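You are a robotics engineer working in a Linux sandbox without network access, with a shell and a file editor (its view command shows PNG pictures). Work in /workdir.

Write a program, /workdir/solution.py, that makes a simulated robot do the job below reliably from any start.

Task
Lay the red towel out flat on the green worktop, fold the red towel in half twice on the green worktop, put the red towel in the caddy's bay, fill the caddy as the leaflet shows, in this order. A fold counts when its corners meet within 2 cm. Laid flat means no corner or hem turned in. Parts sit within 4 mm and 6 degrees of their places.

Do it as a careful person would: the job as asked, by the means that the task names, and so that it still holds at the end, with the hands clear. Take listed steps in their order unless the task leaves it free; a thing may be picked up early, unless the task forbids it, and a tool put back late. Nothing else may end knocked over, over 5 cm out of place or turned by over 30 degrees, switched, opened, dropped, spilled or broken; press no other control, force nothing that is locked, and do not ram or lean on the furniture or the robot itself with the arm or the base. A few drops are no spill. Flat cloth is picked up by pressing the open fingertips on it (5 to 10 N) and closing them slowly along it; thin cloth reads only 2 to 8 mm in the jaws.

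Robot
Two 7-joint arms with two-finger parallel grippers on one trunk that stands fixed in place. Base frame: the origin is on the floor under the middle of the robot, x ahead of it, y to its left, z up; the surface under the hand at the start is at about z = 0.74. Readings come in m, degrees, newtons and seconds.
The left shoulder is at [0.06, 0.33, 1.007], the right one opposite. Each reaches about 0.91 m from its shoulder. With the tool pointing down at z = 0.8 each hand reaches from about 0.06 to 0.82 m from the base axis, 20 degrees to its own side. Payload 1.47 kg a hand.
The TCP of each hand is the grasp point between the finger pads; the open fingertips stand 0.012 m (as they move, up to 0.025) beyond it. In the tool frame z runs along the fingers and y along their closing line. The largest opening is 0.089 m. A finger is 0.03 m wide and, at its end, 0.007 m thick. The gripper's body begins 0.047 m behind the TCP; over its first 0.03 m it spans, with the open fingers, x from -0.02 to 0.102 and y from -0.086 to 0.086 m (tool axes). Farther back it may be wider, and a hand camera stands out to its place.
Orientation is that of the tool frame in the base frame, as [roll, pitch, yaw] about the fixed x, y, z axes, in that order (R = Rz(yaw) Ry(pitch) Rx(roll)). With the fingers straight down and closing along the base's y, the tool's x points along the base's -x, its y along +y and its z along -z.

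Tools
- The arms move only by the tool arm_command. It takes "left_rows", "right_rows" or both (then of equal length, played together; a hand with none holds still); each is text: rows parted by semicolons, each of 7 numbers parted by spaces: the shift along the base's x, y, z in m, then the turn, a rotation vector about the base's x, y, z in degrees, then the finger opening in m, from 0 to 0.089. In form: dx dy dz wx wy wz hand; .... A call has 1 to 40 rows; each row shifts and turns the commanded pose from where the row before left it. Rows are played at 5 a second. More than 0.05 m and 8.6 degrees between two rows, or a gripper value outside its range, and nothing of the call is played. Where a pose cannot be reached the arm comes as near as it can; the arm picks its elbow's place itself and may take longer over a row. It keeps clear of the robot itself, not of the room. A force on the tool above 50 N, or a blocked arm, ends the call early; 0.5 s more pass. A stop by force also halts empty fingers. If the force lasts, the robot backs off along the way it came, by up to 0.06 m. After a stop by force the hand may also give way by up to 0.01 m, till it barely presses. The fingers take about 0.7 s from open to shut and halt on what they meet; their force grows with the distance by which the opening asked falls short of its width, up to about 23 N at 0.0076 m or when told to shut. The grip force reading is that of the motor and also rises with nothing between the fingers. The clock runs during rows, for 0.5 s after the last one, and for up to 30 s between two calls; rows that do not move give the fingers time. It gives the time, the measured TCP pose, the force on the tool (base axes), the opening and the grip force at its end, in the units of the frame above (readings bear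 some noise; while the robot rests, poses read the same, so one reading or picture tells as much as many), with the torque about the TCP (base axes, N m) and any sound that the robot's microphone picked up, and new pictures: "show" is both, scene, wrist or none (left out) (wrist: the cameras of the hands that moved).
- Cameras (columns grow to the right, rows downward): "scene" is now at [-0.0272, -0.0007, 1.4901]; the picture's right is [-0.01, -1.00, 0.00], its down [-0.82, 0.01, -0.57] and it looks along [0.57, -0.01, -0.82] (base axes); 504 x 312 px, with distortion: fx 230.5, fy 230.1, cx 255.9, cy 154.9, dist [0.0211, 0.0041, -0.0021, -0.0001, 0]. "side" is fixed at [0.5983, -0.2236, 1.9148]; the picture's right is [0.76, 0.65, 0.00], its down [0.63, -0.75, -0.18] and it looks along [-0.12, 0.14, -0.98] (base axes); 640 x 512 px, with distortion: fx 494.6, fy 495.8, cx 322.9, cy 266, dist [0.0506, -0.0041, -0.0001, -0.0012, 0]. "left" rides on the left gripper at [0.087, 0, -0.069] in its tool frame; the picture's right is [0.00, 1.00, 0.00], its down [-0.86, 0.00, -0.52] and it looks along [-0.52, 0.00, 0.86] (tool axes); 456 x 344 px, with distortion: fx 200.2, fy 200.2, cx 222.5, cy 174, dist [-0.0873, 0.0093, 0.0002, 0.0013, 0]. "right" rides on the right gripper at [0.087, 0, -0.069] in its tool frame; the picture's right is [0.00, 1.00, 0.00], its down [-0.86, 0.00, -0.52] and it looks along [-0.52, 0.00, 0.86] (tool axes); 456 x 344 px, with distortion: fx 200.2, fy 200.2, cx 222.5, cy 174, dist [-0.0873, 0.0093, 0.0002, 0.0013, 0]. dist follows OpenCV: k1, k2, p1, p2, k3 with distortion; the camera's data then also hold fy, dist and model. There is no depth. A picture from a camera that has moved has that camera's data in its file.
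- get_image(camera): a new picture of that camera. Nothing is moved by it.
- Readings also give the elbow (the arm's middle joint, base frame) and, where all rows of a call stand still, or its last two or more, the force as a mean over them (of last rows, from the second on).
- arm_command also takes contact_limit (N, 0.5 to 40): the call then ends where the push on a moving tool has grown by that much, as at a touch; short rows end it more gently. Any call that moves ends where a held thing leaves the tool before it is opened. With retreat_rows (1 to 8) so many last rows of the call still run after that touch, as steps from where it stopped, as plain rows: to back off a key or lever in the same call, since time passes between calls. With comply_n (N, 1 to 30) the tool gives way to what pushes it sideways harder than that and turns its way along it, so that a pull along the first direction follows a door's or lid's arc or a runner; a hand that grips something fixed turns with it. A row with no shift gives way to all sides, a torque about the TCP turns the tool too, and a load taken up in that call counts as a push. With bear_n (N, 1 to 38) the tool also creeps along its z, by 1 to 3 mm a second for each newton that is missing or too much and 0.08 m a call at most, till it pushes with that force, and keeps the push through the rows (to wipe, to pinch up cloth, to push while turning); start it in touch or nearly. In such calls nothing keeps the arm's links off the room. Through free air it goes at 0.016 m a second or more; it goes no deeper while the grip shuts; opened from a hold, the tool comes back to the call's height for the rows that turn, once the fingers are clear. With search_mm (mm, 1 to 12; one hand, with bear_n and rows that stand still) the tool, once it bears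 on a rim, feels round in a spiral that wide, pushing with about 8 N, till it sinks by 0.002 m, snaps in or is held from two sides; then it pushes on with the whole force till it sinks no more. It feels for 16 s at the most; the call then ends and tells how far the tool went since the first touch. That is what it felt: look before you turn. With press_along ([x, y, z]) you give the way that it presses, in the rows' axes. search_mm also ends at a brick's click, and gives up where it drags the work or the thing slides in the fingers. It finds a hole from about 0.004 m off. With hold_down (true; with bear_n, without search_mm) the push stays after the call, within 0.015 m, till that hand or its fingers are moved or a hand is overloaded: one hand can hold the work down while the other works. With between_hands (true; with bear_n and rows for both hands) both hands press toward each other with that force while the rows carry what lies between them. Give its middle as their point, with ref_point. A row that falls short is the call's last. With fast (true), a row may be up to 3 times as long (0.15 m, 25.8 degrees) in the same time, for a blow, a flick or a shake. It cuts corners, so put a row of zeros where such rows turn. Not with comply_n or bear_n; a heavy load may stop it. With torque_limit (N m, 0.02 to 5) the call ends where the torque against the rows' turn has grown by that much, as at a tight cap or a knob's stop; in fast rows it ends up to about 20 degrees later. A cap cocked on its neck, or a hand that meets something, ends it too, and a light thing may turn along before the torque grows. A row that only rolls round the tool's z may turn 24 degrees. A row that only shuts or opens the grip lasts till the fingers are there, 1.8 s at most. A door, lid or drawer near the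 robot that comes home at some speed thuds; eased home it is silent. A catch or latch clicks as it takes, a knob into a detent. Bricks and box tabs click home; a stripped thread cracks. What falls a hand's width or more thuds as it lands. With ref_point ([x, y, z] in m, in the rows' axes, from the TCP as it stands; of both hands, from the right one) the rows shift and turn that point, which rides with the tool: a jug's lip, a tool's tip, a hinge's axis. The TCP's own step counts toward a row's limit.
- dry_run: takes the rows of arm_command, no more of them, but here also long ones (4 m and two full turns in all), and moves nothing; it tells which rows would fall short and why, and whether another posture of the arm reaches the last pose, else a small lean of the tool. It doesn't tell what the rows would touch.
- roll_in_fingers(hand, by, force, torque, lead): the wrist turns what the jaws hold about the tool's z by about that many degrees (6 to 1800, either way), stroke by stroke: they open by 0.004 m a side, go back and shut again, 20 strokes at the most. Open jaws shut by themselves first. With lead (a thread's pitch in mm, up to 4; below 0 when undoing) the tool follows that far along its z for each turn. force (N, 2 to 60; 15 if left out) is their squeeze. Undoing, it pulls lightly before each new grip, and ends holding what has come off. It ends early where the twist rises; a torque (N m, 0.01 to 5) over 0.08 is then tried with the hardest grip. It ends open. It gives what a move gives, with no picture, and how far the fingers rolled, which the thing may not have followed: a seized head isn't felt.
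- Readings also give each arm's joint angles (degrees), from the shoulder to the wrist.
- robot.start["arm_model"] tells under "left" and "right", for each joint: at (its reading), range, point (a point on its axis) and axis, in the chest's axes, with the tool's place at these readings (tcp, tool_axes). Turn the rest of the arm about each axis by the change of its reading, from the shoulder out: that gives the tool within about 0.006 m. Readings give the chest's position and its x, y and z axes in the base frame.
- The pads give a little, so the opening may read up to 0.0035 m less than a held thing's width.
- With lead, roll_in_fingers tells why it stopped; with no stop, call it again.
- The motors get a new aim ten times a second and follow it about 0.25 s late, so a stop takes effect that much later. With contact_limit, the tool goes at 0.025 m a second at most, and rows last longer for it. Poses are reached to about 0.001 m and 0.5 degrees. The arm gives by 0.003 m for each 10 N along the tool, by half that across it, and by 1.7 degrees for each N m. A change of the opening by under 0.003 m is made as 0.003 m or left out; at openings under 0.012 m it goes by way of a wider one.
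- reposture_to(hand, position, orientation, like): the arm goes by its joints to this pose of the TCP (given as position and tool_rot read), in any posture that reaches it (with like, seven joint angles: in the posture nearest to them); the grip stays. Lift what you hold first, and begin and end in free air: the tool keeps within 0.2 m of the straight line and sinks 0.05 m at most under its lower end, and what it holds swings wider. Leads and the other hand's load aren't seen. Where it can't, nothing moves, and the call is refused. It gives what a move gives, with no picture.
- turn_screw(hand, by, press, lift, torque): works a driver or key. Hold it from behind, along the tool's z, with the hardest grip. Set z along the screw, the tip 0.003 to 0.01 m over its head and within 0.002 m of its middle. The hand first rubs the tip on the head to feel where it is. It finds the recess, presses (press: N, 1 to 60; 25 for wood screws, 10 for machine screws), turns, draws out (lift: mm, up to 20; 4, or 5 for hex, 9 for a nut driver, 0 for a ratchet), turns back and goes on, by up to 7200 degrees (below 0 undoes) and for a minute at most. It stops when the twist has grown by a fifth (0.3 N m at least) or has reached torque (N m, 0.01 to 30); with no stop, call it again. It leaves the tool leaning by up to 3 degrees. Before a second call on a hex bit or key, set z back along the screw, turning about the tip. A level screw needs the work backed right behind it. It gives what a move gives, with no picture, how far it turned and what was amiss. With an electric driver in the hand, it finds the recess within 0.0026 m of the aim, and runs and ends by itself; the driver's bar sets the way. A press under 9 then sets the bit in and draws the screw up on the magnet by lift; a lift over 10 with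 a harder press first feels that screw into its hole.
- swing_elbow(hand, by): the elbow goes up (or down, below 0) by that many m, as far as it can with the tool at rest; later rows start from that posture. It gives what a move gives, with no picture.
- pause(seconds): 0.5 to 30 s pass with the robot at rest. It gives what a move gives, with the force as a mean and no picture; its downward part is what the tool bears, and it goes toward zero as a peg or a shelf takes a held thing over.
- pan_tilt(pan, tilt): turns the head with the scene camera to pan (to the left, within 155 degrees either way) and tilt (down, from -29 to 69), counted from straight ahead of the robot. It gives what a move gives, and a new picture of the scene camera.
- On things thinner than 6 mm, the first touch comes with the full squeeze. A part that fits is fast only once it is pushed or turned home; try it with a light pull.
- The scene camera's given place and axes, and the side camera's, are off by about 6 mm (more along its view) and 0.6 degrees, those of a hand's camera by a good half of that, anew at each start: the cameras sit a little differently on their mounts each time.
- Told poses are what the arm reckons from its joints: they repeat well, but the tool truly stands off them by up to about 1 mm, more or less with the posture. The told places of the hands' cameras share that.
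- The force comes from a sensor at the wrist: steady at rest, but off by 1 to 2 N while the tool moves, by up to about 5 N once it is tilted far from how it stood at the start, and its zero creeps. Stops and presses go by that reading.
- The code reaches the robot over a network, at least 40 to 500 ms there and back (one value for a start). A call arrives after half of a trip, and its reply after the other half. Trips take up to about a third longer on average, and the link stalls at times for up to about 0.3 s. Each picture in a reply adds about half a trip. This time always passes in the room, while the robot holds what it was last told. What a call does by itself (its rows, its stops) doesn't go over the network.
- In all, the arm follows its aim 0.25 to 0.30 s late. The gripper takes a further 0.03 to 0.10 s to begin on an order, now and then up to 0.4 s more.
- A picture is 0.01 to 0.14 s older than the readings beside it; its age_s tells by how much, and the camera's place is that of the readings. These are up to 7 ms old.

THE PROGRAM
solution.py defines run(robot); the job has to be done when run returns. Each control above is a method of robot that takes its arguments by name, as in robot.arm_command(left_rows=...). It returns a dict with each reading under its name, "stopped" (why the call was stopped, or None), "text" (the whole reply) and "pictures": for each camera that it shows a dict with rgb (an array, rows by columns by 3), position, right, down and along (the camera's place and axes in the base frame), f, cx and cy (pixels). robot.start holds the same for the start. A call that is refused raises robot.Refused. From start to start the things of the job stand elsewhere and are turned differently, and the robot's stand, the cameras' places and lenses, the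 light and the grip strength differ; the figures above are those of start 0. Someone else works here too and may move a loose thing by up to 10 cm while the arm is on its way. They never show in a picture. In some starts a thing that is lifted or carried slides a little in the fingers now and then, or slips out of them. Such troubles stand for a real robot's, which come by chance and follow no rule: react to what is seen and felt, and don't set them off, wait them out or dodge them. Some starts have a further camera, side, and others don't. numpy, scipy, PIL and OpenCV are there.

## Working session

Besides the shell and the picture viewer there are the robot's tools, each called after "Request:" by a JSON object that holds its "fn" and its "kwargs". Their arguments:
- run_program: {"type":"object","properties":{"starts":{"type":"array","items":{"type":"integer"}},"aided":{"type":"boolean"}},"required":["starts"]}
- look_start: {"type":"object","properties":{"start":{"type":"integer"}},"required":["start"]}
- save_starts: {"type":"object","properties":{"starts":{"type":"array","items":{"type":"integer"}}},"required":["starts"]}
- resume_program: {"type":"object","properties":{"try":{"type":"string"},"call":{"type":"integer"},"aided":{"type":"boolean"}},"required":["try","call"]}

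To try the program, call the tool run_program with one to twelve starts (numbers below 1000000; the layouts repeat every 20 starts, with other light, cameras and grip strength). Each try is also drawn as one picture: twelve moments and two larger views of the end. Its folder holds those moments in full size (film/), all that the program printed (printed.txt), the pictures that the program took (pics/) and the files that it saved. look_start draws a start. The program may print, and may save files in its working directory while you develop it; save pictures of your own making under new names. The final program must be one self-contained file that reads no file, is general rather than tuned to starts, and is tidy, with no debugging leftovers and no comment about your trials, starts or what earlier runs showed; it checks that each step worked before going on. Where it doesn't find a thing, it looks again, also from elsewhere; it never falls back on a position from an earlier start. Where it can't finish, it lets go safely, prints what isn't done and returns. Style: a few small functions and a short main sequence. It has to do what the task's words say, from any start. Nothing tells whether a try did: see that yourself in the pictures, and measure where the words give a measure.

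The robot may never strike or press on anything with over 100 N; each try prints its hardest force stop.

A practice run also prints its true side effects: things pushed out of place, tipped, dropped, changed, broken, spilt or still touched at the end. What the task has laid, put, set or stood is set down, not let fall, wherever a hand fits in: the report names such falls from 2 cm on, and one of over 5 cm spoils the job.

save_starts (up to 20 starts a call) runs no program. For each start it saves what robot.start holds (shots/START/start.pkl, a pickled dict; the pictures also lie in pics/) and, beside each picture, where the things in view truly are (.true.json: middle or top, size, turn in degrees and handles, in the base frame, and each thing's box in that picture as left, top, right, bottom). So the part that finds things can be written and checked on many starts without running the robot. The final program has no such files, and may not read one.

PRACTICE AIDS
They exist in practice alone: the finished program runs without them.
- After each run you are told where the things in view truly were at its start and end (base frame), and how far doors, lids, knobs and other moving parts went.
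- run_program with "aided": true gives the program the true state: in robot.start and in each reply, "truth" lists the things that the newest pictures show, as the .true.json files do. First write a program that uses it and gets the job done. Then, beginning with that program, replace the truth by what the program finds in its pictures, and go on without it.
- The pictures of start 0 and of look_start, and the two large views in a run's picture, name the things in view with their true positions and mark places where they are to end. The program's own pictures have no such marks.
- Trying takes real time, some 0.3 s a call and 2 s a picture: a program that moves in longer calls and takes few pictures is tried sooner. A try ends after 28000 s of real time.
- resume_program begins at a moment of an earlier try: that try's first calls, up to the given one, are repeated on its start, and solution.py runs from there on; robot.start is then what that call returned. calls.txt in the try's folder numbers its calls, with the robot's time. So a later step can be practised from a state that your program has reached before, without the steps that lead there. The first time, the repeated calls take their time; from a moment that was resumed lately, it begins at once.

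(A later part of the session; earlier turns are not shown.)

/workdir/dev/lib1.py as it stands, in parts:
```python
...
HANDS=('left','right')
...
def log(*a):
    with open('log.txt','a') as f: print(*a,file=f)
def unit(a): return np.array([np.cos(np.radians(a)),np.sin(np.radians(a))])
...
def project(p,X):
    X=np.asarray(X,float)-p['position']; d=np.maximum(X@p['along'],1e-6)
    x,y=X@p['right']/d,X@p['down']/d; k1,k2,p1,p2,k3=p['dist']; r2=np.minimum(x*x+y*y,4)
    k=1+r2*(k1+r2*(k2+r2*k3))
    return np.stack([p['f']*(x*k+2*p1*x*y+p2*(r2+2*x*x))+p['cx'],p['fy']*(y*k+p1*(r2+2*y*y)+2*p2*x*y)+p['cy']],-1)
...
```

```bash
cd /workdir && cat dev/e4.py && cat dev/e12.py && cat dev/e14.py && cat dev/e16.py
```

```text
def choose(h,c,v,later=()):
    """camera bearing across the closing line v, far from the wrist's limit now and after the later turns"""
    az=bearing(c[:2]-SHOULDER[h][:2]); best=None
    for sg in (90,-90):
        be=az+wrap(bearing(v)+sg-az)
        cost=max([abs(be-az)]+[abs(be+wrap(t-bearing(v))-az) for t in later])
        if best is None or cost<best[0]: best=(cost,be)
    return best[1]
def run(robot):
    b=Bot(robot); T=b.things
    tx,ty,_=T['green worktop']['top']; c=np.array(b.towel['centre']); k=np.array(T['barbecue caddy']['centre'])
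    L,R='left','right'; front=tx-0.28; y0=k[1]+0.15+0.06
    b.go(left=[b.P(L),b.P(L,[c[0]-0.08,c[1],1.0],0,(20,0))],right=[b.P(R,[*b.pose(R)[:2],1.1]),b.P(R,[0.4,-0.25,1.1],0,(20,0))])
    p=b.pic(L,'t0')
    own=np.array(b.towel['own_corners']); out=np.array(b.towel['corners'])
    sc=[np.linalg.norm(out-o,axis=1).min()+(o[2]-0.741) for o in own]
    i=int(np.argmin(sc)); A=own[i]; v=inward(p,A)
    be=choose(L,A,v,[-90])
    pinch2(b,{L:(A,v,be,0.012)})
    b.pic(L,'g0')
    off=be-bearing(v)                       # bearing of the camera less that of the inward line
    def beL(inw): return -20+wrap(inw+off+20)
    x=max(front+0.16,0.42)
    b.go(left=[b.P(L,d=[0,0,0.1]),at(b,L,[x+0.05,0.3,1.27],beL(-90)),at(b,L,[x,y0+0.0,1.25],beL(-90))],hold=2)
    b.go(left=[at(b,L,[x,y0+0.14,1.17]),at(b,L,[x,y0+0.46,0.95])],step=0.03)
    b.pic('scene','s0')
    C=np.array(b.towel['own_corners'])[(i+2)%4]
    p=view(b,R,C[:2],0.25,'t1')
    C=np.array(b.towel['own_corners'])[(i+2)%4]; v=inward(p,C)
    be=choose(R,C,v,[90])
    pinch2(b,{R:(C,v,be,0.012)}); offR=be-bearing(v)
    b.pic(R,'g1')
    def beR(inw): return 30+wrap(inw+offR-30)
    x0=max(front,0.28); x1=x0+0.33; ya,yb=y0+0.02+0.41,y0+0.02
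    b.go(left=[at(b,L,[x,y0+0.46,1.0]),at(b,L,[x0,ya,1.04])],right=[b.P(R,d=[0,0.02,0.1]),at(b,R,[x0,yb,1.04],beR(90))],hold=2)
    b.pic('scene','s1')
    b.go(left=[at(b,L,[x0+0.1,ya,0.96]),at(b,L,[x1,ya,0.78])],right=[at(b,R,[x0+0.1,yb,0.96]),at(b,R,[x1,yb,0.78])],step=0.03)
    release(b,{R:unit(-90)})
    p=view(b,R,[x1-0.15,yb+0.1],0.32,'t2')
    own=np.array(b.towel['own_corners'])
    D=own[3-i]; v=inward(p,D)
    be=choose(R,D,v,[45,135])
    pinch2(b,{R:(D,v,be,0.012)}); offR=be-bearing(v)
    b.pic(R,'g2')
    ya,yb=y0+0.03+0.335,y0+0.03
    b.go(left=[b.P(L,d=[0,0,0.1]),at(b,L,[x1+0.05,ya,1.1],beL(-45))],right=[b.P(R,d=[0,0,0.1]),at(b,R,[x1+0.05,yb,1.1],beR(45))],hold=2)
    b.pic('scene','s2')
    x2=x0+0.05
    b.go(left=[at(b,L,[x1-0.03,ya,1.0]),at(b,L,[x2,ya,0.78])],right=[at(b,R,[x1-0.03,yb,1.0]),at(b,R,[x2,yb,0.78])],step=0.03)
    release(b,{L:unit(135),R:unit(-135)})
    b.go(right=b.P(R,[0.4,-0.25,1.05],0,(20,0)),left=b.P(L,d=[0,0,0.1]))
    view(b,L,[x2+0.13,(ya+yb)/2],0.38,'t3')
def grabs(b,S,w0,force=7,dw=0.007,low=0.0125):
    """S: hand -> (mid xy, beta); symmetric closing"""
    b.go(**{h:[b.P(h,[*m,z],be,(0,0),w0) for z in (0.795,0.771)] for h,(m,be) in S.items()})
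    ws=[w0,w0]+list(np.arange(w0-dw,low,-dw))+[0,0]
    b.play({h:[[*(unit(S[h][1])*0.0006*(-1)**i),0,0,0,0,w] for i,w in enumerate(ws)] for h in S},bear_n=force)
def opens(b,S,w1,shift=(0,0)):
    ws=[0,0.013]+list(np.linspace(0.023,w1,int((w1-0.023)/0.01)+2)); dd=np.diff([0]+ws)/w1
    b.play({h:[[*(unit(S[h][1])*0.0006*(-1)**i+np.array(shift)*d),0,0,0,0,w] for i,(w,d) in enumerate(zip(ws,dd))] for h in S},bear_n=4)
def run(robot):
    b=Bot(robot); L,R='left','right'
    pL=np.array([0.578,0.158]); pR=np.array([0.313,0.155]); a=0.6
    b.go(left=b.P(L,[*pL,0.86],a,(0,0),0.05))
    b.go(right=[b.P(R,[pR[0],-0.05,0.86],a+90,(0,0),0.05),b.P(R,[*pR,0.82],a+180,(0,0),0.05)])
    grabs(b,{L:(pL,a),R:(pR,a+180)},0.05)
    def both(path,D,off,**k):
        b.go(left=[b.P(L,[*(np.array([x,y])+unit(t)*D/2),z],t+off[0]) for x,y,z,t in path],right=[b.P(R,[*(np.array([x,y])-unit(t)*D/2),z],t+off[1]) for x,y,z,t in path],**k)
    c=(pL+pR)/2; D=0.267
    both([(*c,0.83,3),(0.5,0.02,1.0,10)],D,(0,180),hold=3,step=0.03)
    b.pic(L)
    v=unit(100); c=np.array([0.5,0.02])
    both([(*(c+v*0.015),0.985,10),(*(c+v*0.25),0.79,10),(*(c+v*0.29),0.77,10)],D,(0,180),step=0.025)
    b.go(left=b.P(L,w=0.03,d=[*v*0.015,0]),right=b.P(R,w=0.03,d=[*v*0.015,0]),n=3,hold=1)
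    b.go(left=[b.P(L,d=[0,0.01,0.06]),b.P(L,[0.5,0.35,0.95],0)],right=[b.P(R,d=[0,0.01,0.05]),b.P(R,[0.35,-0.15,0.95],90,(0,0))])
    view(b,L,c+v*0.2+[0.02,0],0.3,'t')
    own=np.array(b.towel['own_corners'])[:,:2]; out=np.array(b.towel['corners'])[:,:2]
    eN,eF=(own[0]+own[3])/2,(own[1]+own[2])/2; f=out[np.argsort(out@v)[-2:]].mean(0); e=(eN+eF)/2; a=bearing(f-e); n=unit(a)
    pR=e+n*0.022; pL=f-n*0.016; w0=0.075
    b.go(left=b.P(L,[*pL,0.86],a,(0,0),w0))
    b.go(right=b.P(R,[*pR,0.86],a-180,(0,0),w0))
    grabs(b,{L:(pL,a),R:(pR,a-180)},w0)
    for s in (0.006,-0.006):
        if not 0.0095<b.r['right_grip_width']<0.0128: break
        opens(b,{R:(pR,a-180)},w0)
        grabs(b,{R:(pR+unit(a+90)*s,a-180)},w0)
    b.pic(R,'r')
    c=(pL+pR)/2; D=np.linalg.norm(pL-pR)+0.002
    both([(*c,0.83,a),(0.56,0.1,0.925,90)],D,(0,-180),hold=3,step=0.03)
    b.pic('scene','s2')
    both([(0.545,0.1,0.9,90),(0.39,0.1,0.79,90),(0.36,0.1,0.774,90)],D,(0,-180),step=0.025)
    b.go(left=b.P(L,w=0.045,d=[-0.022,0,0]),right=b.P(R,w=0.045,d=[-0.022,0,0]),n=4,hold=1)
    b.go(left=[b.P(L,d=[-0.01,0,0.06]),b.P(L,[0.4,0.4,0.95],0)],right=[b.P(R,d=[-0.01,0,0.06]),b.P(R,[0.35,0.05,0.9],0,(0,0))])
    view(b,R,[0.42,0.1],0.22,'u')
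def grabs(b,S,w0,force=7,dw=0.007,low=0.0125):
    """S: hand -> (mid xy, beta); symmetric closing"""
    b.go(**{h:[b.P(h,[*m,z],be,(0,0),w0) for z in (0.795,0.771)] for h,(m,be) in S.items()})
    ws=[w0,w0]+list(np.arange(w0-dw,low,-dw))+[0,0]
    b.play({h:[[*(unit(S[h][1])*0.0006*(-1)**i),0,0,0,0,w] for i,w in enumerate(ws)] for h in S},bear_n=force)
def opens(b,S,w1,shift=(0,0)):
    ws=[0,0.013]+list(np.linspace(0.023,w1,int((w1-0.023)/0.01)+2)); dd=np.diff([0]+ws)/w1
    b.play({h:[[*(unit(S[h][1])*0.0006*(-1)**i+np.array(shift)*d),0,0,0,0,w] for i,(w,d) in enumerate(zip(ws,dd))] for h in S},bear_n=4)
def push(b,h,anchor,o,be,w0,force=8,lean=3,dw=0.006):
    u=unit(o); m=anchor+u*w0/2
    b.go(**{h:[b.P(h,[*m,z],be,-u*lean,w0) for z in (0.80,0.774)]})
    ws=[w0,w0,w0]+list(np.arange(w0-dw,0.0125,-dw))+[0,0]; dd=np.diff([w0]+ws)/2
    b.play({h:[[*(u*d+unit(be)*0.0003*(-1)**i),0,0,0,0,w] for i,(w,d) in enumerate(zip(ws,dd))]},bear_n=force)
def run(robot):
    b=Bot(robot); L,R='left','right'
    b.pic(R); out=np.array(b.towel['corners'])[:,:2]; log(out)
    f=out[np.argsort(out[:,1])[-2:]].mean(0); w0=0.062; d=0.05
    p=f-[0,d]
    b.go(right=b.P(R,[*p,0.84],180,(0,0),w0))
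    push(b,R,p,90,180,w0)
    b.pic(R,'c0')
    k=np.array([0.453,-0.216]); a=-6; v=unit(a)
    b.go(right=[b.P(R,[*(p+[0,-0.01]),0.82],lean=(0,0)),b.P(R,[*(p+[0,-0.04]),0.99])],step=0.03,hold=2)
    b.pic(R,'c1'); b.pic('scene','s1')
    b.go(right=b.P(R,[*(k-v*0.16),0.99],a+90),hold=2,step=0.03)
    e=k+v*(0.1125-d+0.01)
    b.go(right=[b.P(R,[*(k-v*0.15),0.94]),b.P(R,[*(k-v*0.06),0.85]),b.P(R,[*(e-v*0.02),0.81]),b.P(R,[*e,0.783])],step=0.02)
    b.pic(R,'c2')
    opens(b,{R:(e,a+90)},d,v*d/2)
    b.pic(R,'c3')
    b.go(right=[b.P(R,d=[0,0,0.1]),b.P(R,[0.4,-0.2,0.9],0)])
    view(b,R,k,0.25,'v')
def grabs(b,S,w0,force=7,dw=0.007,low=0.0125):
    """S: hand -> (mid xy, beta); symmetric closing"""
    b.go(**{h:[b.P(h,[*m,z],be,(0,0),w0) for z in (0.795,0.771)] for h,(m,be) in S.items()})
    ws=[w0,w0]+list(np.arange(w0-dw,low,-dw))+[0,0]
    b.play({h:[[*(unit(S[h][1])*0.0006*(-1)**i),0,0,0,0,w] for i,w in enumerate(ws)] for h in S},bear_n=force)
def opens(b,S,w1,shift=(0,0)):
    ws=[0,0.013]+list(np.linspace(0.023,w1,int((w1-0.023)/0.01)+2)); dd=np.diff([0]+ws)/w1
    b.play({h:[[*(unit(S[h][1])*0.0006*(-1)**i+np.array(shift)*d),0,0,0,0,w] for i,(w,d) in enumerate(zip(ws,dd))] for h in S},bear_n=4)
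def push(b,h,anchor,o,be,w0,force=8,lean=3,dw=0.006):
    u=unit(o); m=anchor+u*w0/2
    b.go(**{h:[b.P(h,[*m,z],be,-u*lean,w0) for z in (0.80,0.774)]})
    ws=[w0,w0,w0]+list(np.arange(w0-dw,0.0125,-dw))+[0,0]; dd=np.diff([w0]+ws)/2
    b.play({h:[[*(u*d+unit(be)*0.0003*(-1)**i),0,0,0,0,w] for i,(w,d) in enumerate(zip(ws,dd))]},bear_n=force)
def run(robot):
    b=Bot(robot); L,R='left','right'
    b.pic(R); w0=0.088
    p=np.array([0.452,0.013])
    b.go(right=b.P(R,[*p,0.84],-90,(0,0),w0))
    push(b,R,p,180,-90,w0,10,0)
    b.pic(R,'c0')
    k=np.array([0.453,-0.216]); a=-6; v=unit(a); n=unit(a+90)
    b.go(right=[b.P(R,[*(p+[0,0.01]),0.82],lean=(0,-15)),b.P(R,[*(p+[0,0.08]),1.0],lean=(0,-50))],step=0.03,hold=2)
    b.pic(R,'c1'); b.pic('scene','s1')
    k=k+n*0.05
    b.go(right=b.P(R,[*(k-v*0.15),1.02],a,v*50),hold=2,step=0.03)
    b.pic('side','s2')
    e=k+v*(0.1125-0.016)
    b.go(right=[b.P(R,[*(k-v*0.15),0.96],lean=v*50),b.P(R,[*(k-v*0.02),0.85],lean=v*35),b.P(R,[*(e-v*0.02),0.80],lean=v*20),b.P(R,[*e,0.783],lean=v*20)],step=0.02)
    b.pic(R,'c2')
    opens(b,{R:(e,a)},w0,-n*w0/2)
    b.pic(R,'c3')
    b.go(right=[b.P(R,d=[-0.02,0,0.1]),b.P(R,[0.4,-0.2,0.9],0)])
    view(b,R,k-n*0.05,0.25,'v')
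```

```bash
cd /workdir && cat dev/lay.py dev/v1.py dev/v2.py dev/mont.py dev/zoom.py dev/lg.sh && python3 dev/lay.py && ls runs && ls runs/005_start0 && cat shots/0/pics/*scene*.true.json | head -150
```

```text
import json,glob,numpy as np
for s in range(20):
    T={}
    for f in glob.glob(f'shots/{s}/pics/*.true.json'):
        for t in json.load(open(f))['things']: T[t['name']]=t
    g=lambda n,k='centre': np.array(T[n].get(k) or T[n].get('top'))[:2] if n in T else np.array([np.nan]*2)
    yaw=lambda n: [v for k,v in T[n].items() if 'yaw' in k or 'turn' in k][0] if n in T else None
    bay=g("caddy's bay"); 
    print(s,'tab',g('green worktop'),'bay',bay,yaw("caddy's bay"),'leaf',g('leaflet'),yaw('leaflet'),'dL %.2f'%np.linalg.norm(bay-[0.06,0.33]),*[g(n).round(2) for n in('ketchup bottle','mustard bottle','salt pot','pepper pot')])
import sys; sys.path.insert(0,'dev')
from lib1 import *
ims=[]
for f in ['runs/006_start0/t3.pkl','runs/006_start1/t3.pkl','runs/006_start4/t3.pkl','runs/006_start10/t3.pkl','runs/012_start0/t.pkl','runs/011_start0/t.pkl']:
    d=pickle.load(open(f,'rb')); t=[t for t in d['truth'] if t['name']=='red towel'][0]
    own=np.array(t['own_corners']); c=own.mean(0)[:2]
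    lo=c-[0.2,0.27]
    im,ok,XY=plan(d['pic'],lo,lo+[0.4,0.54],0.742)
    im=im[:400,:540].copy()
    for i,o in enumerate(own):
        q=((o[:2]-lo)*1000).astype(int); cv2.circle(im,(int(q[1]),int(q[0])),3,(0,255,255),1); cv2.putText(im,str(i),(int(q[1])+4,int(q[0])),0,0.5,(0,255,255))
    ims.append(im[::-1,::-1][...,::-1])
cv2.imwrite('view/a.png',np.vstack([np.hstack(ims[:3]),np.hstack(ims[3:])]))
print({k:v for k,v in t.items()})
import sys; sys.path.insert(0,'dev')
from lib1 import *
ims=[]
for f,h in [('runs/005_start0/t0.pkl','left'),('runs/005_start4/t0.pkl','left'),('runs/005_start7/t1.pkl','left')]:
    d=pickle.load(open(f,'rb')); p=d['pic']; r=d['r']
    R=Rot.from_euler('xyz',r[h+'_tool_rot'],degrees=True); t=np.array(r[h+'_position'])
    print(r[h+'_grip_width'],R.inv().apply(p['position']-t),R.inv().apply([p['right'],p['down'],p['along']]).round(4).tolist(),p['f'],p['cx'],p['cy'],list(p.keys()))
    P=np.array([[x,s*y,z] for s in(1,-1) for x in(.015,-.015) for y in(.0445,.0515) for z in(.012,-.012)])
    uv=project(p,R.apply(P)+t)
    im=cv2.resize(p['rgb'][190:344,40:420,::-1],None,fx=4,fy=4,interpolation=cv2.INTER_CUBIC)
    im=(255*(im/255.)**0.6).astype(np.uint8)
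    for u in uv: cv2.circle(im,(int((u[0]-40+.5)*4),int((u[1]-190+.5)*4)),2,(0,255,255),-1)
    ims.append(im[:420])
cv2.imwrite('view/a.png',np.vstack(ims))
m=pickle.load(open('shots/0/start.pkl','rb'))['arm_model']['right']
print(m if not isinstance(m,dict) else {k:(v if k!='joints' else [j['range'] for j in v]) for k,v in m.items()})
import sys,cv2,numpy as np,os
# usage: mont.py out cols scale files...
out,cols,sc=sys.argv[1],int(sys.argv[2]),float(sys.argv[3])
ims=[]
for f in sys.argv[4:]:
    im=cv2.imread(f) if os.path.exists(f) else np.zeros((20,20,3),np.uint8); im=cv2.resize(im,None,fx=sc,fy=sc,interpolation=cv2.INTER_CUBIC if sc>1 else cv2.INTER_AREA)
    p=f.split('/'); lab=(p[1].split('start')[-1]+':' if len(p)>2 else '')+os.path.basename(f)[:-4]
    cv2.putText(im,lab,(3,14),0,0.5,(0,0,0),3); cv2.putText(im,lab,(3,14),0,0.5,(0,255,255),1); ims.append(im)
H=max(i.shape[0] for i in ims);W=max(i.shape[1] for i in ims)
ims=[cv2.copyMakeBorder(i,0,H-i.shape[0],0,W-i.shape[1],0) for i in ims]
while len(ims)%cols: ims.append(ims[0]*0)
cv2.imwrite('view/'+out+'.png',np.vstack([np.hstack(ims[i:i+cols]) for i in range(0,len(ims),cols)]))
import sys,cv2,numpy as np,os
# zoom.py out cols scale x0 y0 x1 y1 files
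out,cols,sc=sys.argv[1],int(sys.argv[2]),float(sys.argv[3]); x0,y0,x1,y1=map(int,sys.argv[4:8]); ims=[]
for f in sys.argv[8:]:
    im=cv2.imread(f) if os.path.exists(f) else np.zeros((600,700,3),np.uint8); im=cv2.resize(im[y0:y1,x0:x1],None,fx=sc,fy=sc,interpolation=cv2.INTER_CUBIC)
    p=f.split('/'); lab=p[1].split('start')[-1]+':'+os.path.basename(f)[:-4]
    cv2.putText(im,lab,(3,14),0,0.5,(0,0,0),3); cv2.putText(im,lab,(3,14),0,0.5,(0,255,255),1); ims.append(im)
while len(ims)%cols: ims.append(ims[0]*0)
cv2.imwrite('view/'+out+'.png',np.vstack([np.hstack(ims[i:i+cols]) for i in range(0,len(ims),cols)]))
sed -E 's/ j\[[^]]*\]//g; s/ F\[[^]]*\]//g' "$@" | cut -c1-170
0 tab [0.56 0.  ] bay [ 0.453 -0.216] -96.0 leaf [ 0.729 -0.312] -90.0 dL 0.67 [ 0.45 -0.47] [ 0.46 -0.55] [ 0.38 -0.55] [ 0.36 -0.47]
1 tab [ 0.66 -0.05] bay [ 0.537 -0.288] -91.0 leaf [nan nan] None dL 0.78 [ 0.46 -0.66] [ 0.41 -0.53] [ 0.64 -0.57] [ 0.56 -0.55]
2 tab [0.61 0.  ] bay [ 0.507 -0.226] -87.0 leaf [ 0.773 -0.336] -90.0 dL 0.71 [ 0.49 -0.58] [ 0.62 -0.57] [ 0.4  -0.54] [ 0.53 -0.5 ]
3 tab [0.56 0.  ] bay [ 0.465 -0.241] -87.0 leaf [ 0.729 -0.355] -89.0 dL 0.70 [ 0.43 -0.59] [ 0.34 -0.51] [ 0.46 -0.49] [ 0.56 -0.58]
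4 tab [0.46 0.  ] bay [ 0.352 -0.199] -82.0 leaf [ 0.634 -0.34 ] -90.0 dL 0.60 [ 0.32 -0.62] [ 0.44 -0.47] [ 0.44 -0.58] [ 0.32 -0.52]
5 tab [ 0.61 -0.05] bay [ 0.512 -0.293] -91.0 leaf [ 0.784 -0.39 ] -90.0 dL 0.77 [ 0.63 -0.54] [ 0.47 -0.62] [ 0.56 -0.63] [ 0.54 -0.52]
6 tab [ 0.56 -0.05] bay [ 0.463 -0.212] -89.0 leaf [ 0.734 -0.39 ] -90.0 dL 0.68 [ 0.46 -0.51] [ 0.39 -0.65] [ 0.47 -0.66] [ 0.57 -0.51]
7 tab [0.46 0.05] bay [ 0.34  -0.209] -91.0 leaf [ 0.608 -0.285] -89.0 dL 0.61 [ 0.37 -0.46] [ 0.24 -0.43] [ 0.44 -0.47] [ 0.33 -0.52]
8 tab [ 0.61 -0.1 ] bay [ 0.525 -0.334] -180.0 leaf [nan nan] None dL 0.81 [ 0.47 -0.52] [ 0.6  -0.57] [ 0.64 -0.66] [ 0.43 -0.63]
9 tab [ 0.46 -0.1 ] bay [ 0.345 -0.265] -87.0 leaf [nan nan] None dL 0.66 [ 0.31 -0.54] [ 0.38 -0.61] [ 0.48 -0.54] [ 0.33 -0.69]
10 tab [ 0.61 -0.1 ] bay [ 0.501 -0.291] -94.0 leaf [nan nan] None dL 0.76 [ 0.41 -0.66] [ 0.49 -0.58] [ 0.63 -0.57] [ 0.66 -0.66]
11 tab [0.51 0.  ] bay [ 0.401 -0.184] -95.0 leaf [ 0.684 -0.34 ] -90.0 dL 0.62 [ 0.39 -0.42] [ 0.4  -0.58] [ 0.5  -0.45] [ 0.49 -0.59]
12 tab [0.56 0.05] bay [ 0.456 -0.18 ] -93.0 leaf [ 0.73  -0.274] -90.0 dL 0.65 [ 0.44 -0.55] [ 0.43 -0.45] [ 0.54 -0.42] [ 0.33 -0.5 ]
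13 tab [ 0.66 -0.05] bay [ 0.568 -0.23 ] -97.0 leaf [nan nan] None dL 0.76 [ 0.5  -0.67] [ 0.44 -0.6 ] [ 0.66 -0.51] [ 0.43 -0.47]
14 tab [ 0.51 -0.05] bay [ 0.404 -0.221] -102.0 leaf [nan nan] None dL 0.65 [ 0.29 -0.48] [ 0.4  -0.52] [ 0.32 -0.58] [ 0.44 -0.62]
15 tab [ 0.66 -0.1 ] bay [ 0.541 -0.271] -91.0 leaf [nan nan] None dL 0.77 [ 0.5  -0.68] [ 0.55 -0.52] [ 0.65 -0.5 ] [ 0.47 -0.56]
16 tab [ 0.61 -0.05] bay [ 0.513 -0.273] -85.0 leaf [nan nan] None dL 0.75 [ 0.49 -0.51] [ 0.41 -0.58] [ 0.56 -0.55] [ 0.57 -0.63]
17 tab [ 0.61 -0.05] bay [ 0.503 -0.246] -94.0 leaf [nan nan] None dL 0.73 [ 0.55 -0.49] [ 0.38 -0.52] [ 0.61 -0.57] [ 0.53 -0.59]
18 tab [ 0.56 -0.1 ] bay [ 0.508 -0.367] 177.0 leaf [ 0.734 -0.44 ] -90.0 dL 0.83 [ 0.53 -0.56] [ 0.47 -0.7 ] [ 0.47 -0.56] [ 0.36 -0.68]
19 tab [ 0.61 -0.05] bay [ 0.495 -0.279] -92.0 leaf [ 0.771 -0.353] -92.0 dL 0.75 [ 0.43 -0.51] [ 0.44 -0.64] [ 0.58 -0.56] [ 0.59 -0.63]
002_start8
003_start0
004_start0
004_start20
005_start0
005_start1
005_start10
005_start4
005_start7
005_start8
006_start0
006_start1
006_start10
006_start4
006_start7
006_start8
007_start0
007_start100
007_start120
007_start140
007_start160
007_start180
007_start20
007_start200
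007_start220
007_start40
007_start60
007_start80
008_start0
009_start0
010_start0
011_start0
012_start0
013_start0
014_start0
015_start0
016_start0
017_start0
018_start0
c0.pkl
c0.png
c1.pkl
c1.png
c2.pkl
c2.png
calls.txt
d0.pkl
d0.png
film
film.png
g0.pkl
g0.png
h0.pkl
h0.png
h1.pkl
h1.png
log.txt
pics
printed.txt
solution.py
t0.pkl
t0.png
t1.pkl
t1.png
t2.pkl
t2.png
{"time_s": 0.0, "things": [{"name": "red towel", "centre": [0.486, 0.391, 0.755], "corners": [[0.395, 0.29, 0.742], [0.565, 0.264, 0.753], [0.647, 0.469, 0.741], [0.364, 0.44, 0.749]], "top_z": 0.796, "own_corners": [[0.424, 0.437, 0.741], [0.395, 0.29, 0.742], [0.565, 0.272, 0.741], [0.647, 0.469, 0.741]], "lies_open": 0.37, "box": [126, 120, 191, 181]}, {"name": "green worktop", "top": [0.56, 0.0, 0.74], "size": [1.37, 0.56], "yaw": 90.0}, {"name": "caddy's bay", "top": [0.453, -0.216, 0.746], "size": [0.192, 0.27], "yaw": -96.0}, {"name": "barbecue caddy", "centre": [0.45, -0.25, 0.757], "size": [0.274, 0.284, 0.034], "yaw": -96.0, "tilt": 0, "foot_top_z": [0.74, 0.774], "box": [283, 123, 367, 197]}, {"name": "ketchup bottle", "centre": [0.454, -0.467, 0.818], "size": [0.047, 0.047, 0.156], "yaw": -83.0, "tilt": 0, "foot_top_z": [0.74, 0.896], "box": [370, 131, 399, 163]}, {"name": "mustard bottle", "centre": [0.458, -0.546, 0.818], "size": [0.047, 0.047, 0.156], "yaw": -80.0, "tilt": 0, "foot_top_z": [0.74, 0.896], "box": [392, 129, 423, 161]}, {"name": "salt pot", "centre": [0.379, -0.552, 0.781], "size": [0.038, 0.038, 0.083], "yaw": 153.0, "tilt": 0, "foot_top_z": [0.74, 0.823], "box": [401, 159, 425, 179]}, {"name": "pepper pot", "centre": [0.361, -0.473, 0.781], "size": [0.038, 0.038, 0.083], "yaw": -17.0, "tilt": 0, "foot_top_z": [0.74, 0.823], "box": [381, 164, 403, 183]}, {"name": "leaflet", "centre":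 [0.729, -0.312, 0.873], "size": [0.42, 0.193, 0.265], "yaw": -90.0, "tilt": 0, "foot_top_z": [0.74, 1.005], "box": [276, 43, 387, 123]}]}
```

View /workdir/start0/pics/000_scene.png

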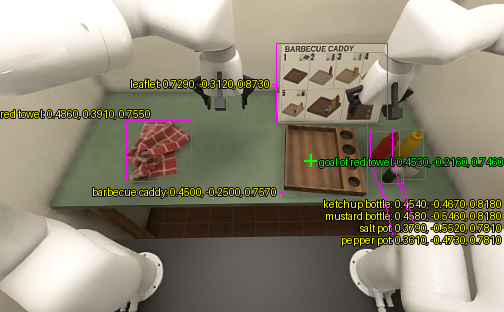

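```bash
cd /workdir && python3 dev/mont.py a 4 1 runs/005_start{0,1,8}/{t0,c0,c1,c2}.png && python3 dev/mont.py b 4 1 runs/005_start{4,7,10}/{t0,c0,c1,c2}.png && ls shots/0/pics shots/1/pics
```

```text
shots/0/pics:
000_left.json
000_left.png
000_left.true.json
000_right.json
000_right.png
000_right.true.json
000_scene.json
000_scene.png
000_scene.true.json
000_side.json
000_side.png
000_side.true.json

shots/1/pics:
000_left.json
000_left.png
000_left.true.json
000_right.json
000_right.png
000_right.true.json
000_scene.json
000_scene.png
000_scene.true.json
000_side.json
000_side.png
000_side.true.json
```

View /workdir/view/a.png

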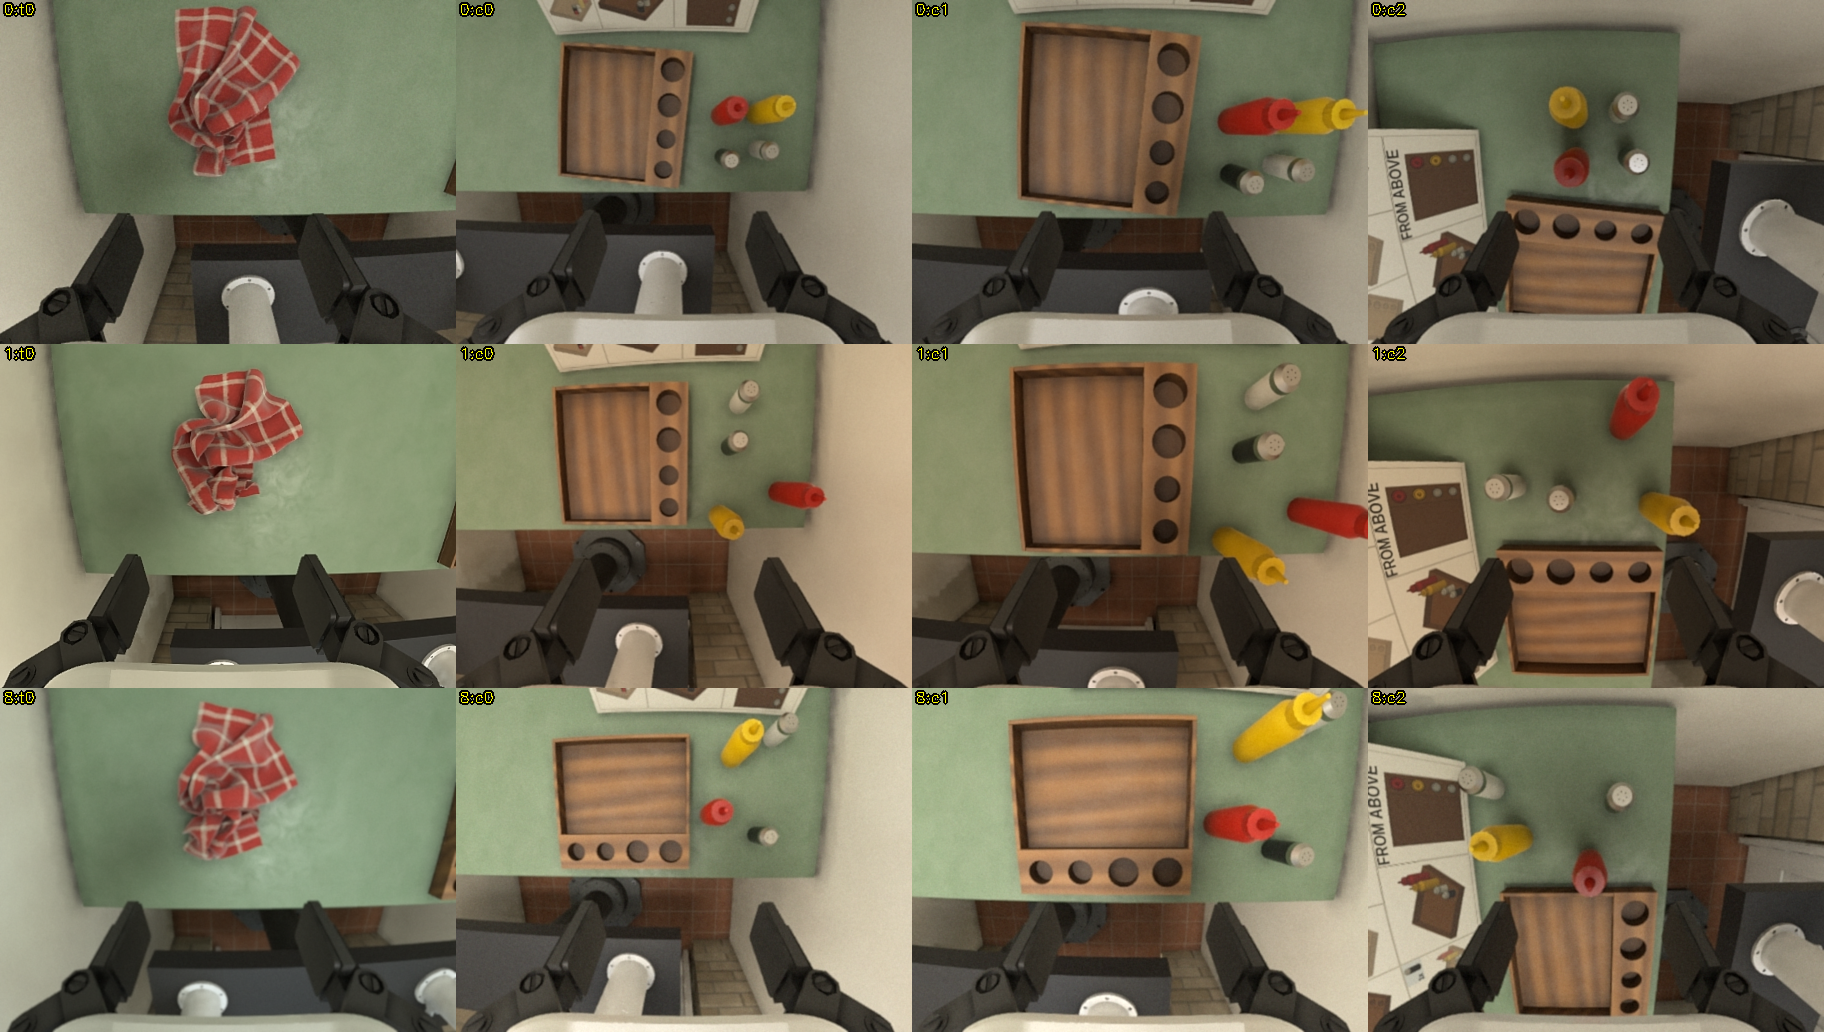

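View /workdir/view/b.png

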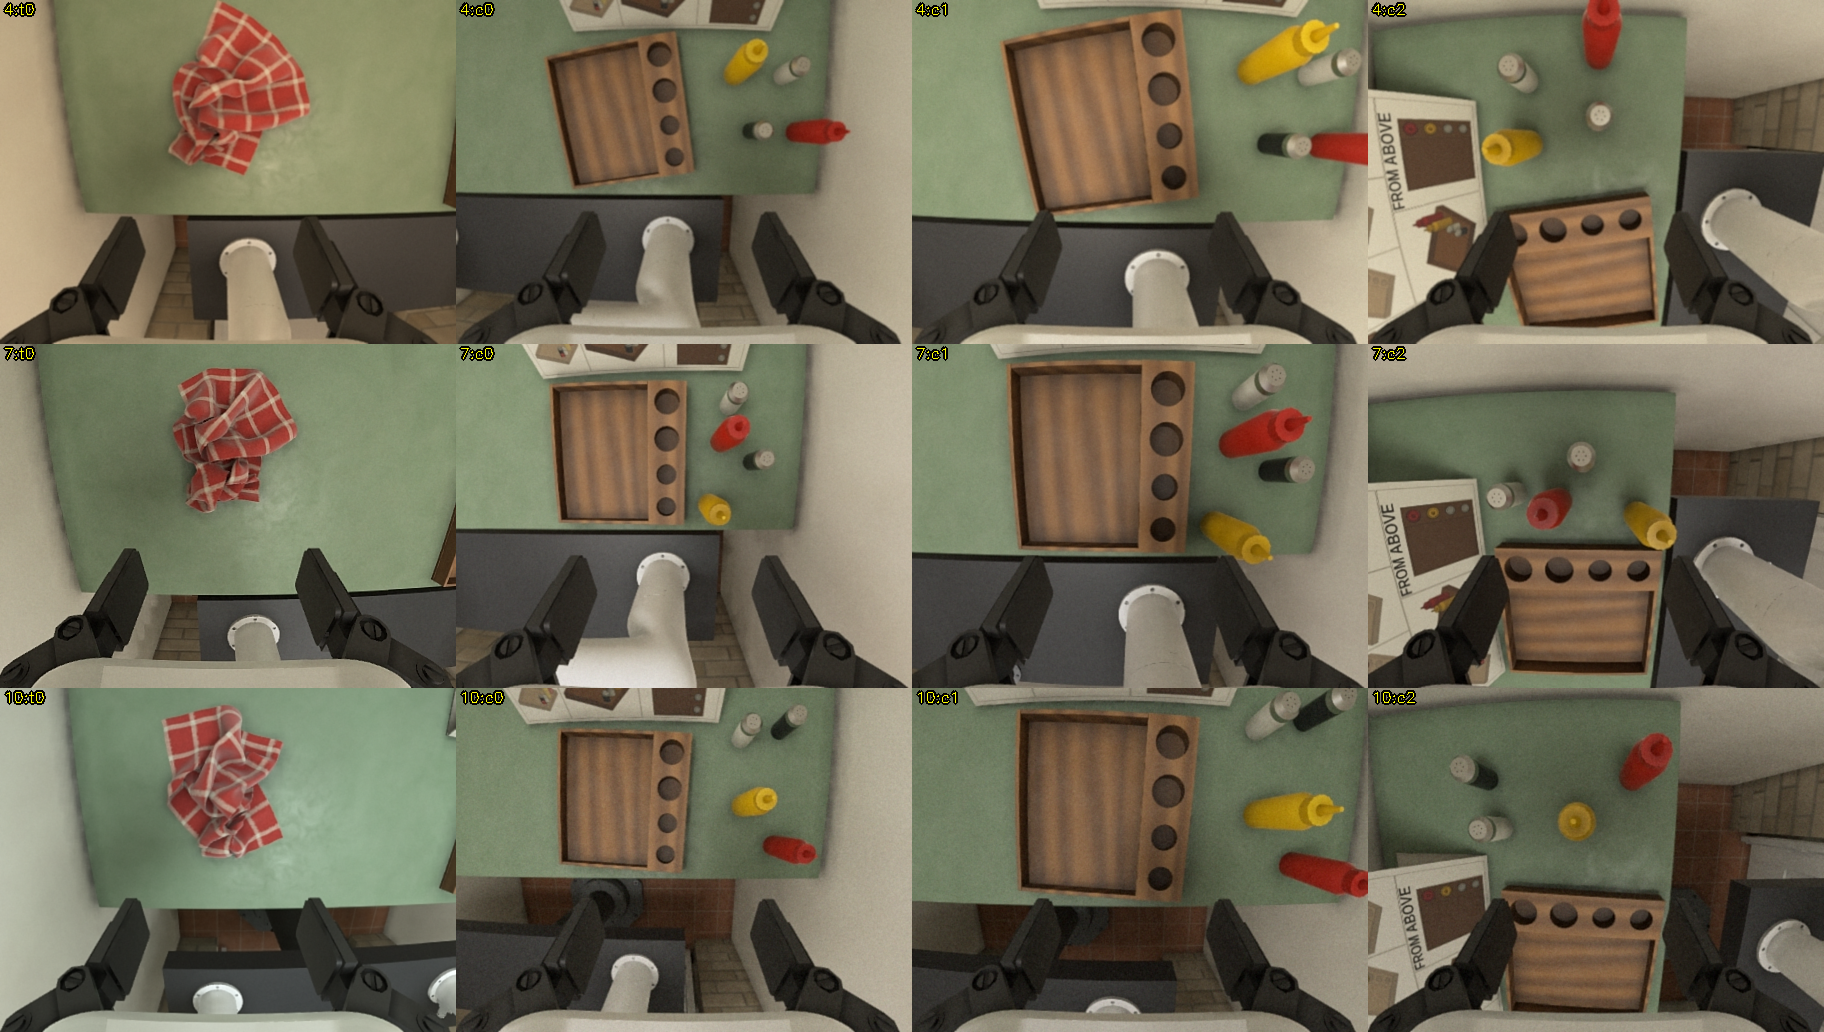

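```bash
cd /workdir && cat > dev/v3.py <<'E'
import sys; sys.path.insert(0,'dev')
from lib1 import *
for s in (0,1,2,3,4,7):
    r=pickle.load(open(f'shots/{s}/start.pkl','rb'))
    for h in HANDS:
        p=r['pictures'][h]
        R=Rot.from_euler('xyz',r[h+'_tool_rot'],degrees=True); t=np.array(r[h+'_position'])
        print(s,h,R.inv().apply(p['position']-t)*1000,R.inv().apply(p['along']),p['f'],p['fy'],p['cx'],p['cy'],p['dist'],p['rgb'].shape)
ims=[]
for s in (0,1,4,7,8,10):
    d=pickle.load(open(f'runs/005_start{s}/t0.pkl','rb')); p=d['pic']
    f=cv2.GaussianBlur(p['rgb'].astype(np.float32),(0,0),0.7)+3
    u=np.log(f[...,0]/f[...,1]); v=np.log(f[...,2]/f[...,1])
    g=(u+v)<np.percentile(u+v,40)
    u0,v0=np.median(u[g]),np.median(v[g]); print(s,u0,v0,np.median(f[g],0))
    a=np.clip((u-u0)*400+60,0,255).astype(np.uint8); b=np.clip((v-v0)*400+60,0,255).astype(np.uint8)
    ims.append(np.vstack([cv2.applyColorMap(a,cv2.COLORMAP_TURBO)[:260,60:360],cv2.applyColorMap(b,cv2.COLORMAP_TURBO)[:260,60:360]]))
cv2.imwrite('view/a.png',np.hstack(ims))
E
python3 dev/v3.py
```

```text
0 left [ 86.8   0.1 -69.7] [-0.519  0.001  0.855] 200.2 200.2 222.5 174.0 [-0.087  0.009  0.     0.001  0.   ] (344, 456, 3)
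0 right [ 87.1    -0.048 -70.5  ] [-0.518  0.     0.855] 200.2 200.2 222.5 174.0 [-0.087  0.009  0.     0.001  0.   ] (344, 456, 3)
1 left [ 86.9   0.1 -69.6] [-0.517 -0.     0.856] 200.2 200.2 222.5 174.0 [-0.087  0.009  0.     0.001  0.   ] (344, 456, 3)
1 right [ 86.477   0.051 -70.351] [-0.517 -0.001  0.856] 200.2 200.2 222.5 174.0 [-0.087  0.009  0.     0.001  0.   ] (344, 456, 3)
2 left [ 87.078   0.352 -69.452] [-0.516 -0.001  0.856] 200.2 200.2 222.5 174.0 [-0.087  0.009  0.     0.001  0.   ] (344, 456, 3)
2 right [ 86.8    -0.149 -70.1  ] [-0.517 -0.001  0.856] 200.2 200.2 222.5 174.0 [-0.087  0.009  0.     0.001  0.   ] (344, 456, 3)
3 left [ 86.6   0.2 -69.3] [-0.516  0.     0.857] 200.2 200.2 222.5 174.0 [-0.087  0.009  0.     0.001  0.   ] (344, 456, 3)
3 right [ 87.223  -0.    -70.348] [-0.517 -0.     0.856] 200.2 200.2 222.5 174.0 [-0.087  0.009  0.     0.001  0.   ] (344, 456, 3)
4 left [ 86.278   0.051 -69.851] [-0.516  0.002  0.857] 200.2 200.2 222.5 174.0 [-0.087  0.009  0.     0.001  0.   ] (344, 456, 3)
4 right [ 86.9   0.2 -70.2] [-0.516  0.003  0.856] 200.2 200.2 222.5 174.0 [-0.087  0.009  0.     0.001  0.   ] (344, 456, 3)
7 left [ 86.7  -0.2 -69.6] [-0.517  0.002  0.856] 200.2 200.2 222.5 174.0 [-0.087  0.009  0.     0.001  0.   ] (344, 456, 3)
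7 right [ 86.478  -0.4   -70.251] [-0.516  0.     0.856] 200.2 200.2 222.5 174.0 [-0.087  0.009  0.     0.001  0.   ] (344, 456, 3)
0 -0.10497481 -0.23698154 [127.465 142.009 112.336]
1 -0.1026002 -0.27589816 [133.876 148.993 113.015]
4 -0.017314972 -0.32844526 [140.784 144.065 103.57 ]
7 -0.098657764 -0.26151037 [118.313 130.677 100.941]
8 -0.14739433 -0.22309464 [129.654 150.689 120.355]
10 -0.16170439 -0.1964119 [136.374 160.542 132.003]
```

View /workdir/view/a.png

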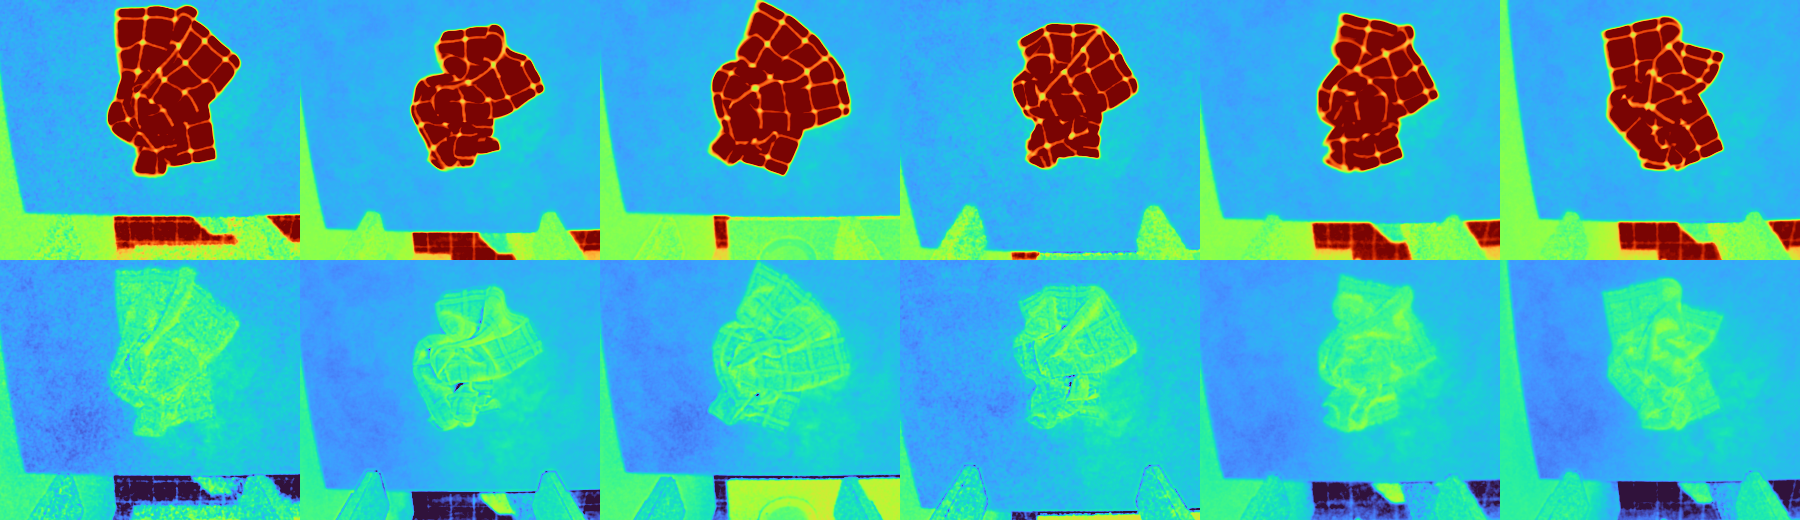

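```bash
cd /workdir && cat > dev/v4.py <<'E'
import sys; sys.path.insert(0,'dev')
from lib1 import *
ims=[];ims2=[]
for s in (0,1,4,7,8,10):
    d=pickle.load(open(f'runs/005_start{s}/c1.pkl','rb')); p=d['pic']; T={t['name']:t for t in d['truth']}
    k=T['barbecue caddy']; c=np.array(k['centre'][:2]); a=k['yaw']
    A,B=np.meshgrid(np.arange(-.16,.16,.0005),np.arange(-.16,.16,.0005))
    XY=c+A[...,None]*unit(a)+B[...,None]*unit(a-90)
    uv=project(p,np.dstack([XY,A*0+0.774])).astype(np.float32)
    ims.append(cv2.remap(p['rgb'],uv[...,0],uv[...,1],cv2.INTER_CUBIC)[...,::-1].astype(float))
m=np.mean(ims,0); m=np.clip(m*1.5,0,255).astype(np.uint8)
for i in range(0,640,40):
    cv2.line(m,(i,0),(i,8),(0,255,255)); cv2.line(m,(0,i),(8,i),(0,255,255))
    cv2.putText(m,str((i-320)//2),(i-10,20),0,0.35,(0,255,255)); cv2.putText(m,str((i-320)//2),(10,i+4),0,0.35,(0,255,255))
# side profiles
out=[]
for s,n in [(0,'mustard bottle'),(4,'mustard bottle'),(4,'ketchup bottle'),(1,'salt pot'),(1,'pepper pot'),(10,'salt pot')]:
    d=pickle.load(open(f'runs/005_start{s}/c1.pkl','rb')); p=d['pic']; T={t['name']:t for t in d['truth']}
    c=np.array(T[n]['centre'][:2]); v=c-p['position'][:2]; v/=np.linalg.norm(v); n_=np.array([v[1],-v[0]])
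    A,Z=np.meshgrid(np.arange(-.04,.04,.0005),np.arange(.98,.66,-.0005))
    uv=project(p,np.dstack([c+A[...,None]*n_,Z])).astype(np.float32)
    im=cv2.remap(p['rgb'],uv[...,0],uv[...,1],cv2.INTER_CUBIC)[...,::-1].copy()
    for z in range(740,921,20): cv2.line(im,(0,(980-z)*2),(8,(980-z)*2),(255,255,255)); cv2.putText(im,str(z),(9,(980-z)*2+4),0,0.3,(255,255,255))
    out.append(im[:640,:160])
cv2.imwrite('view/a.png',np.hstack([m[:640,:640]]+out))
E
python3 dev/v4.py
```

```text
(no output)
```

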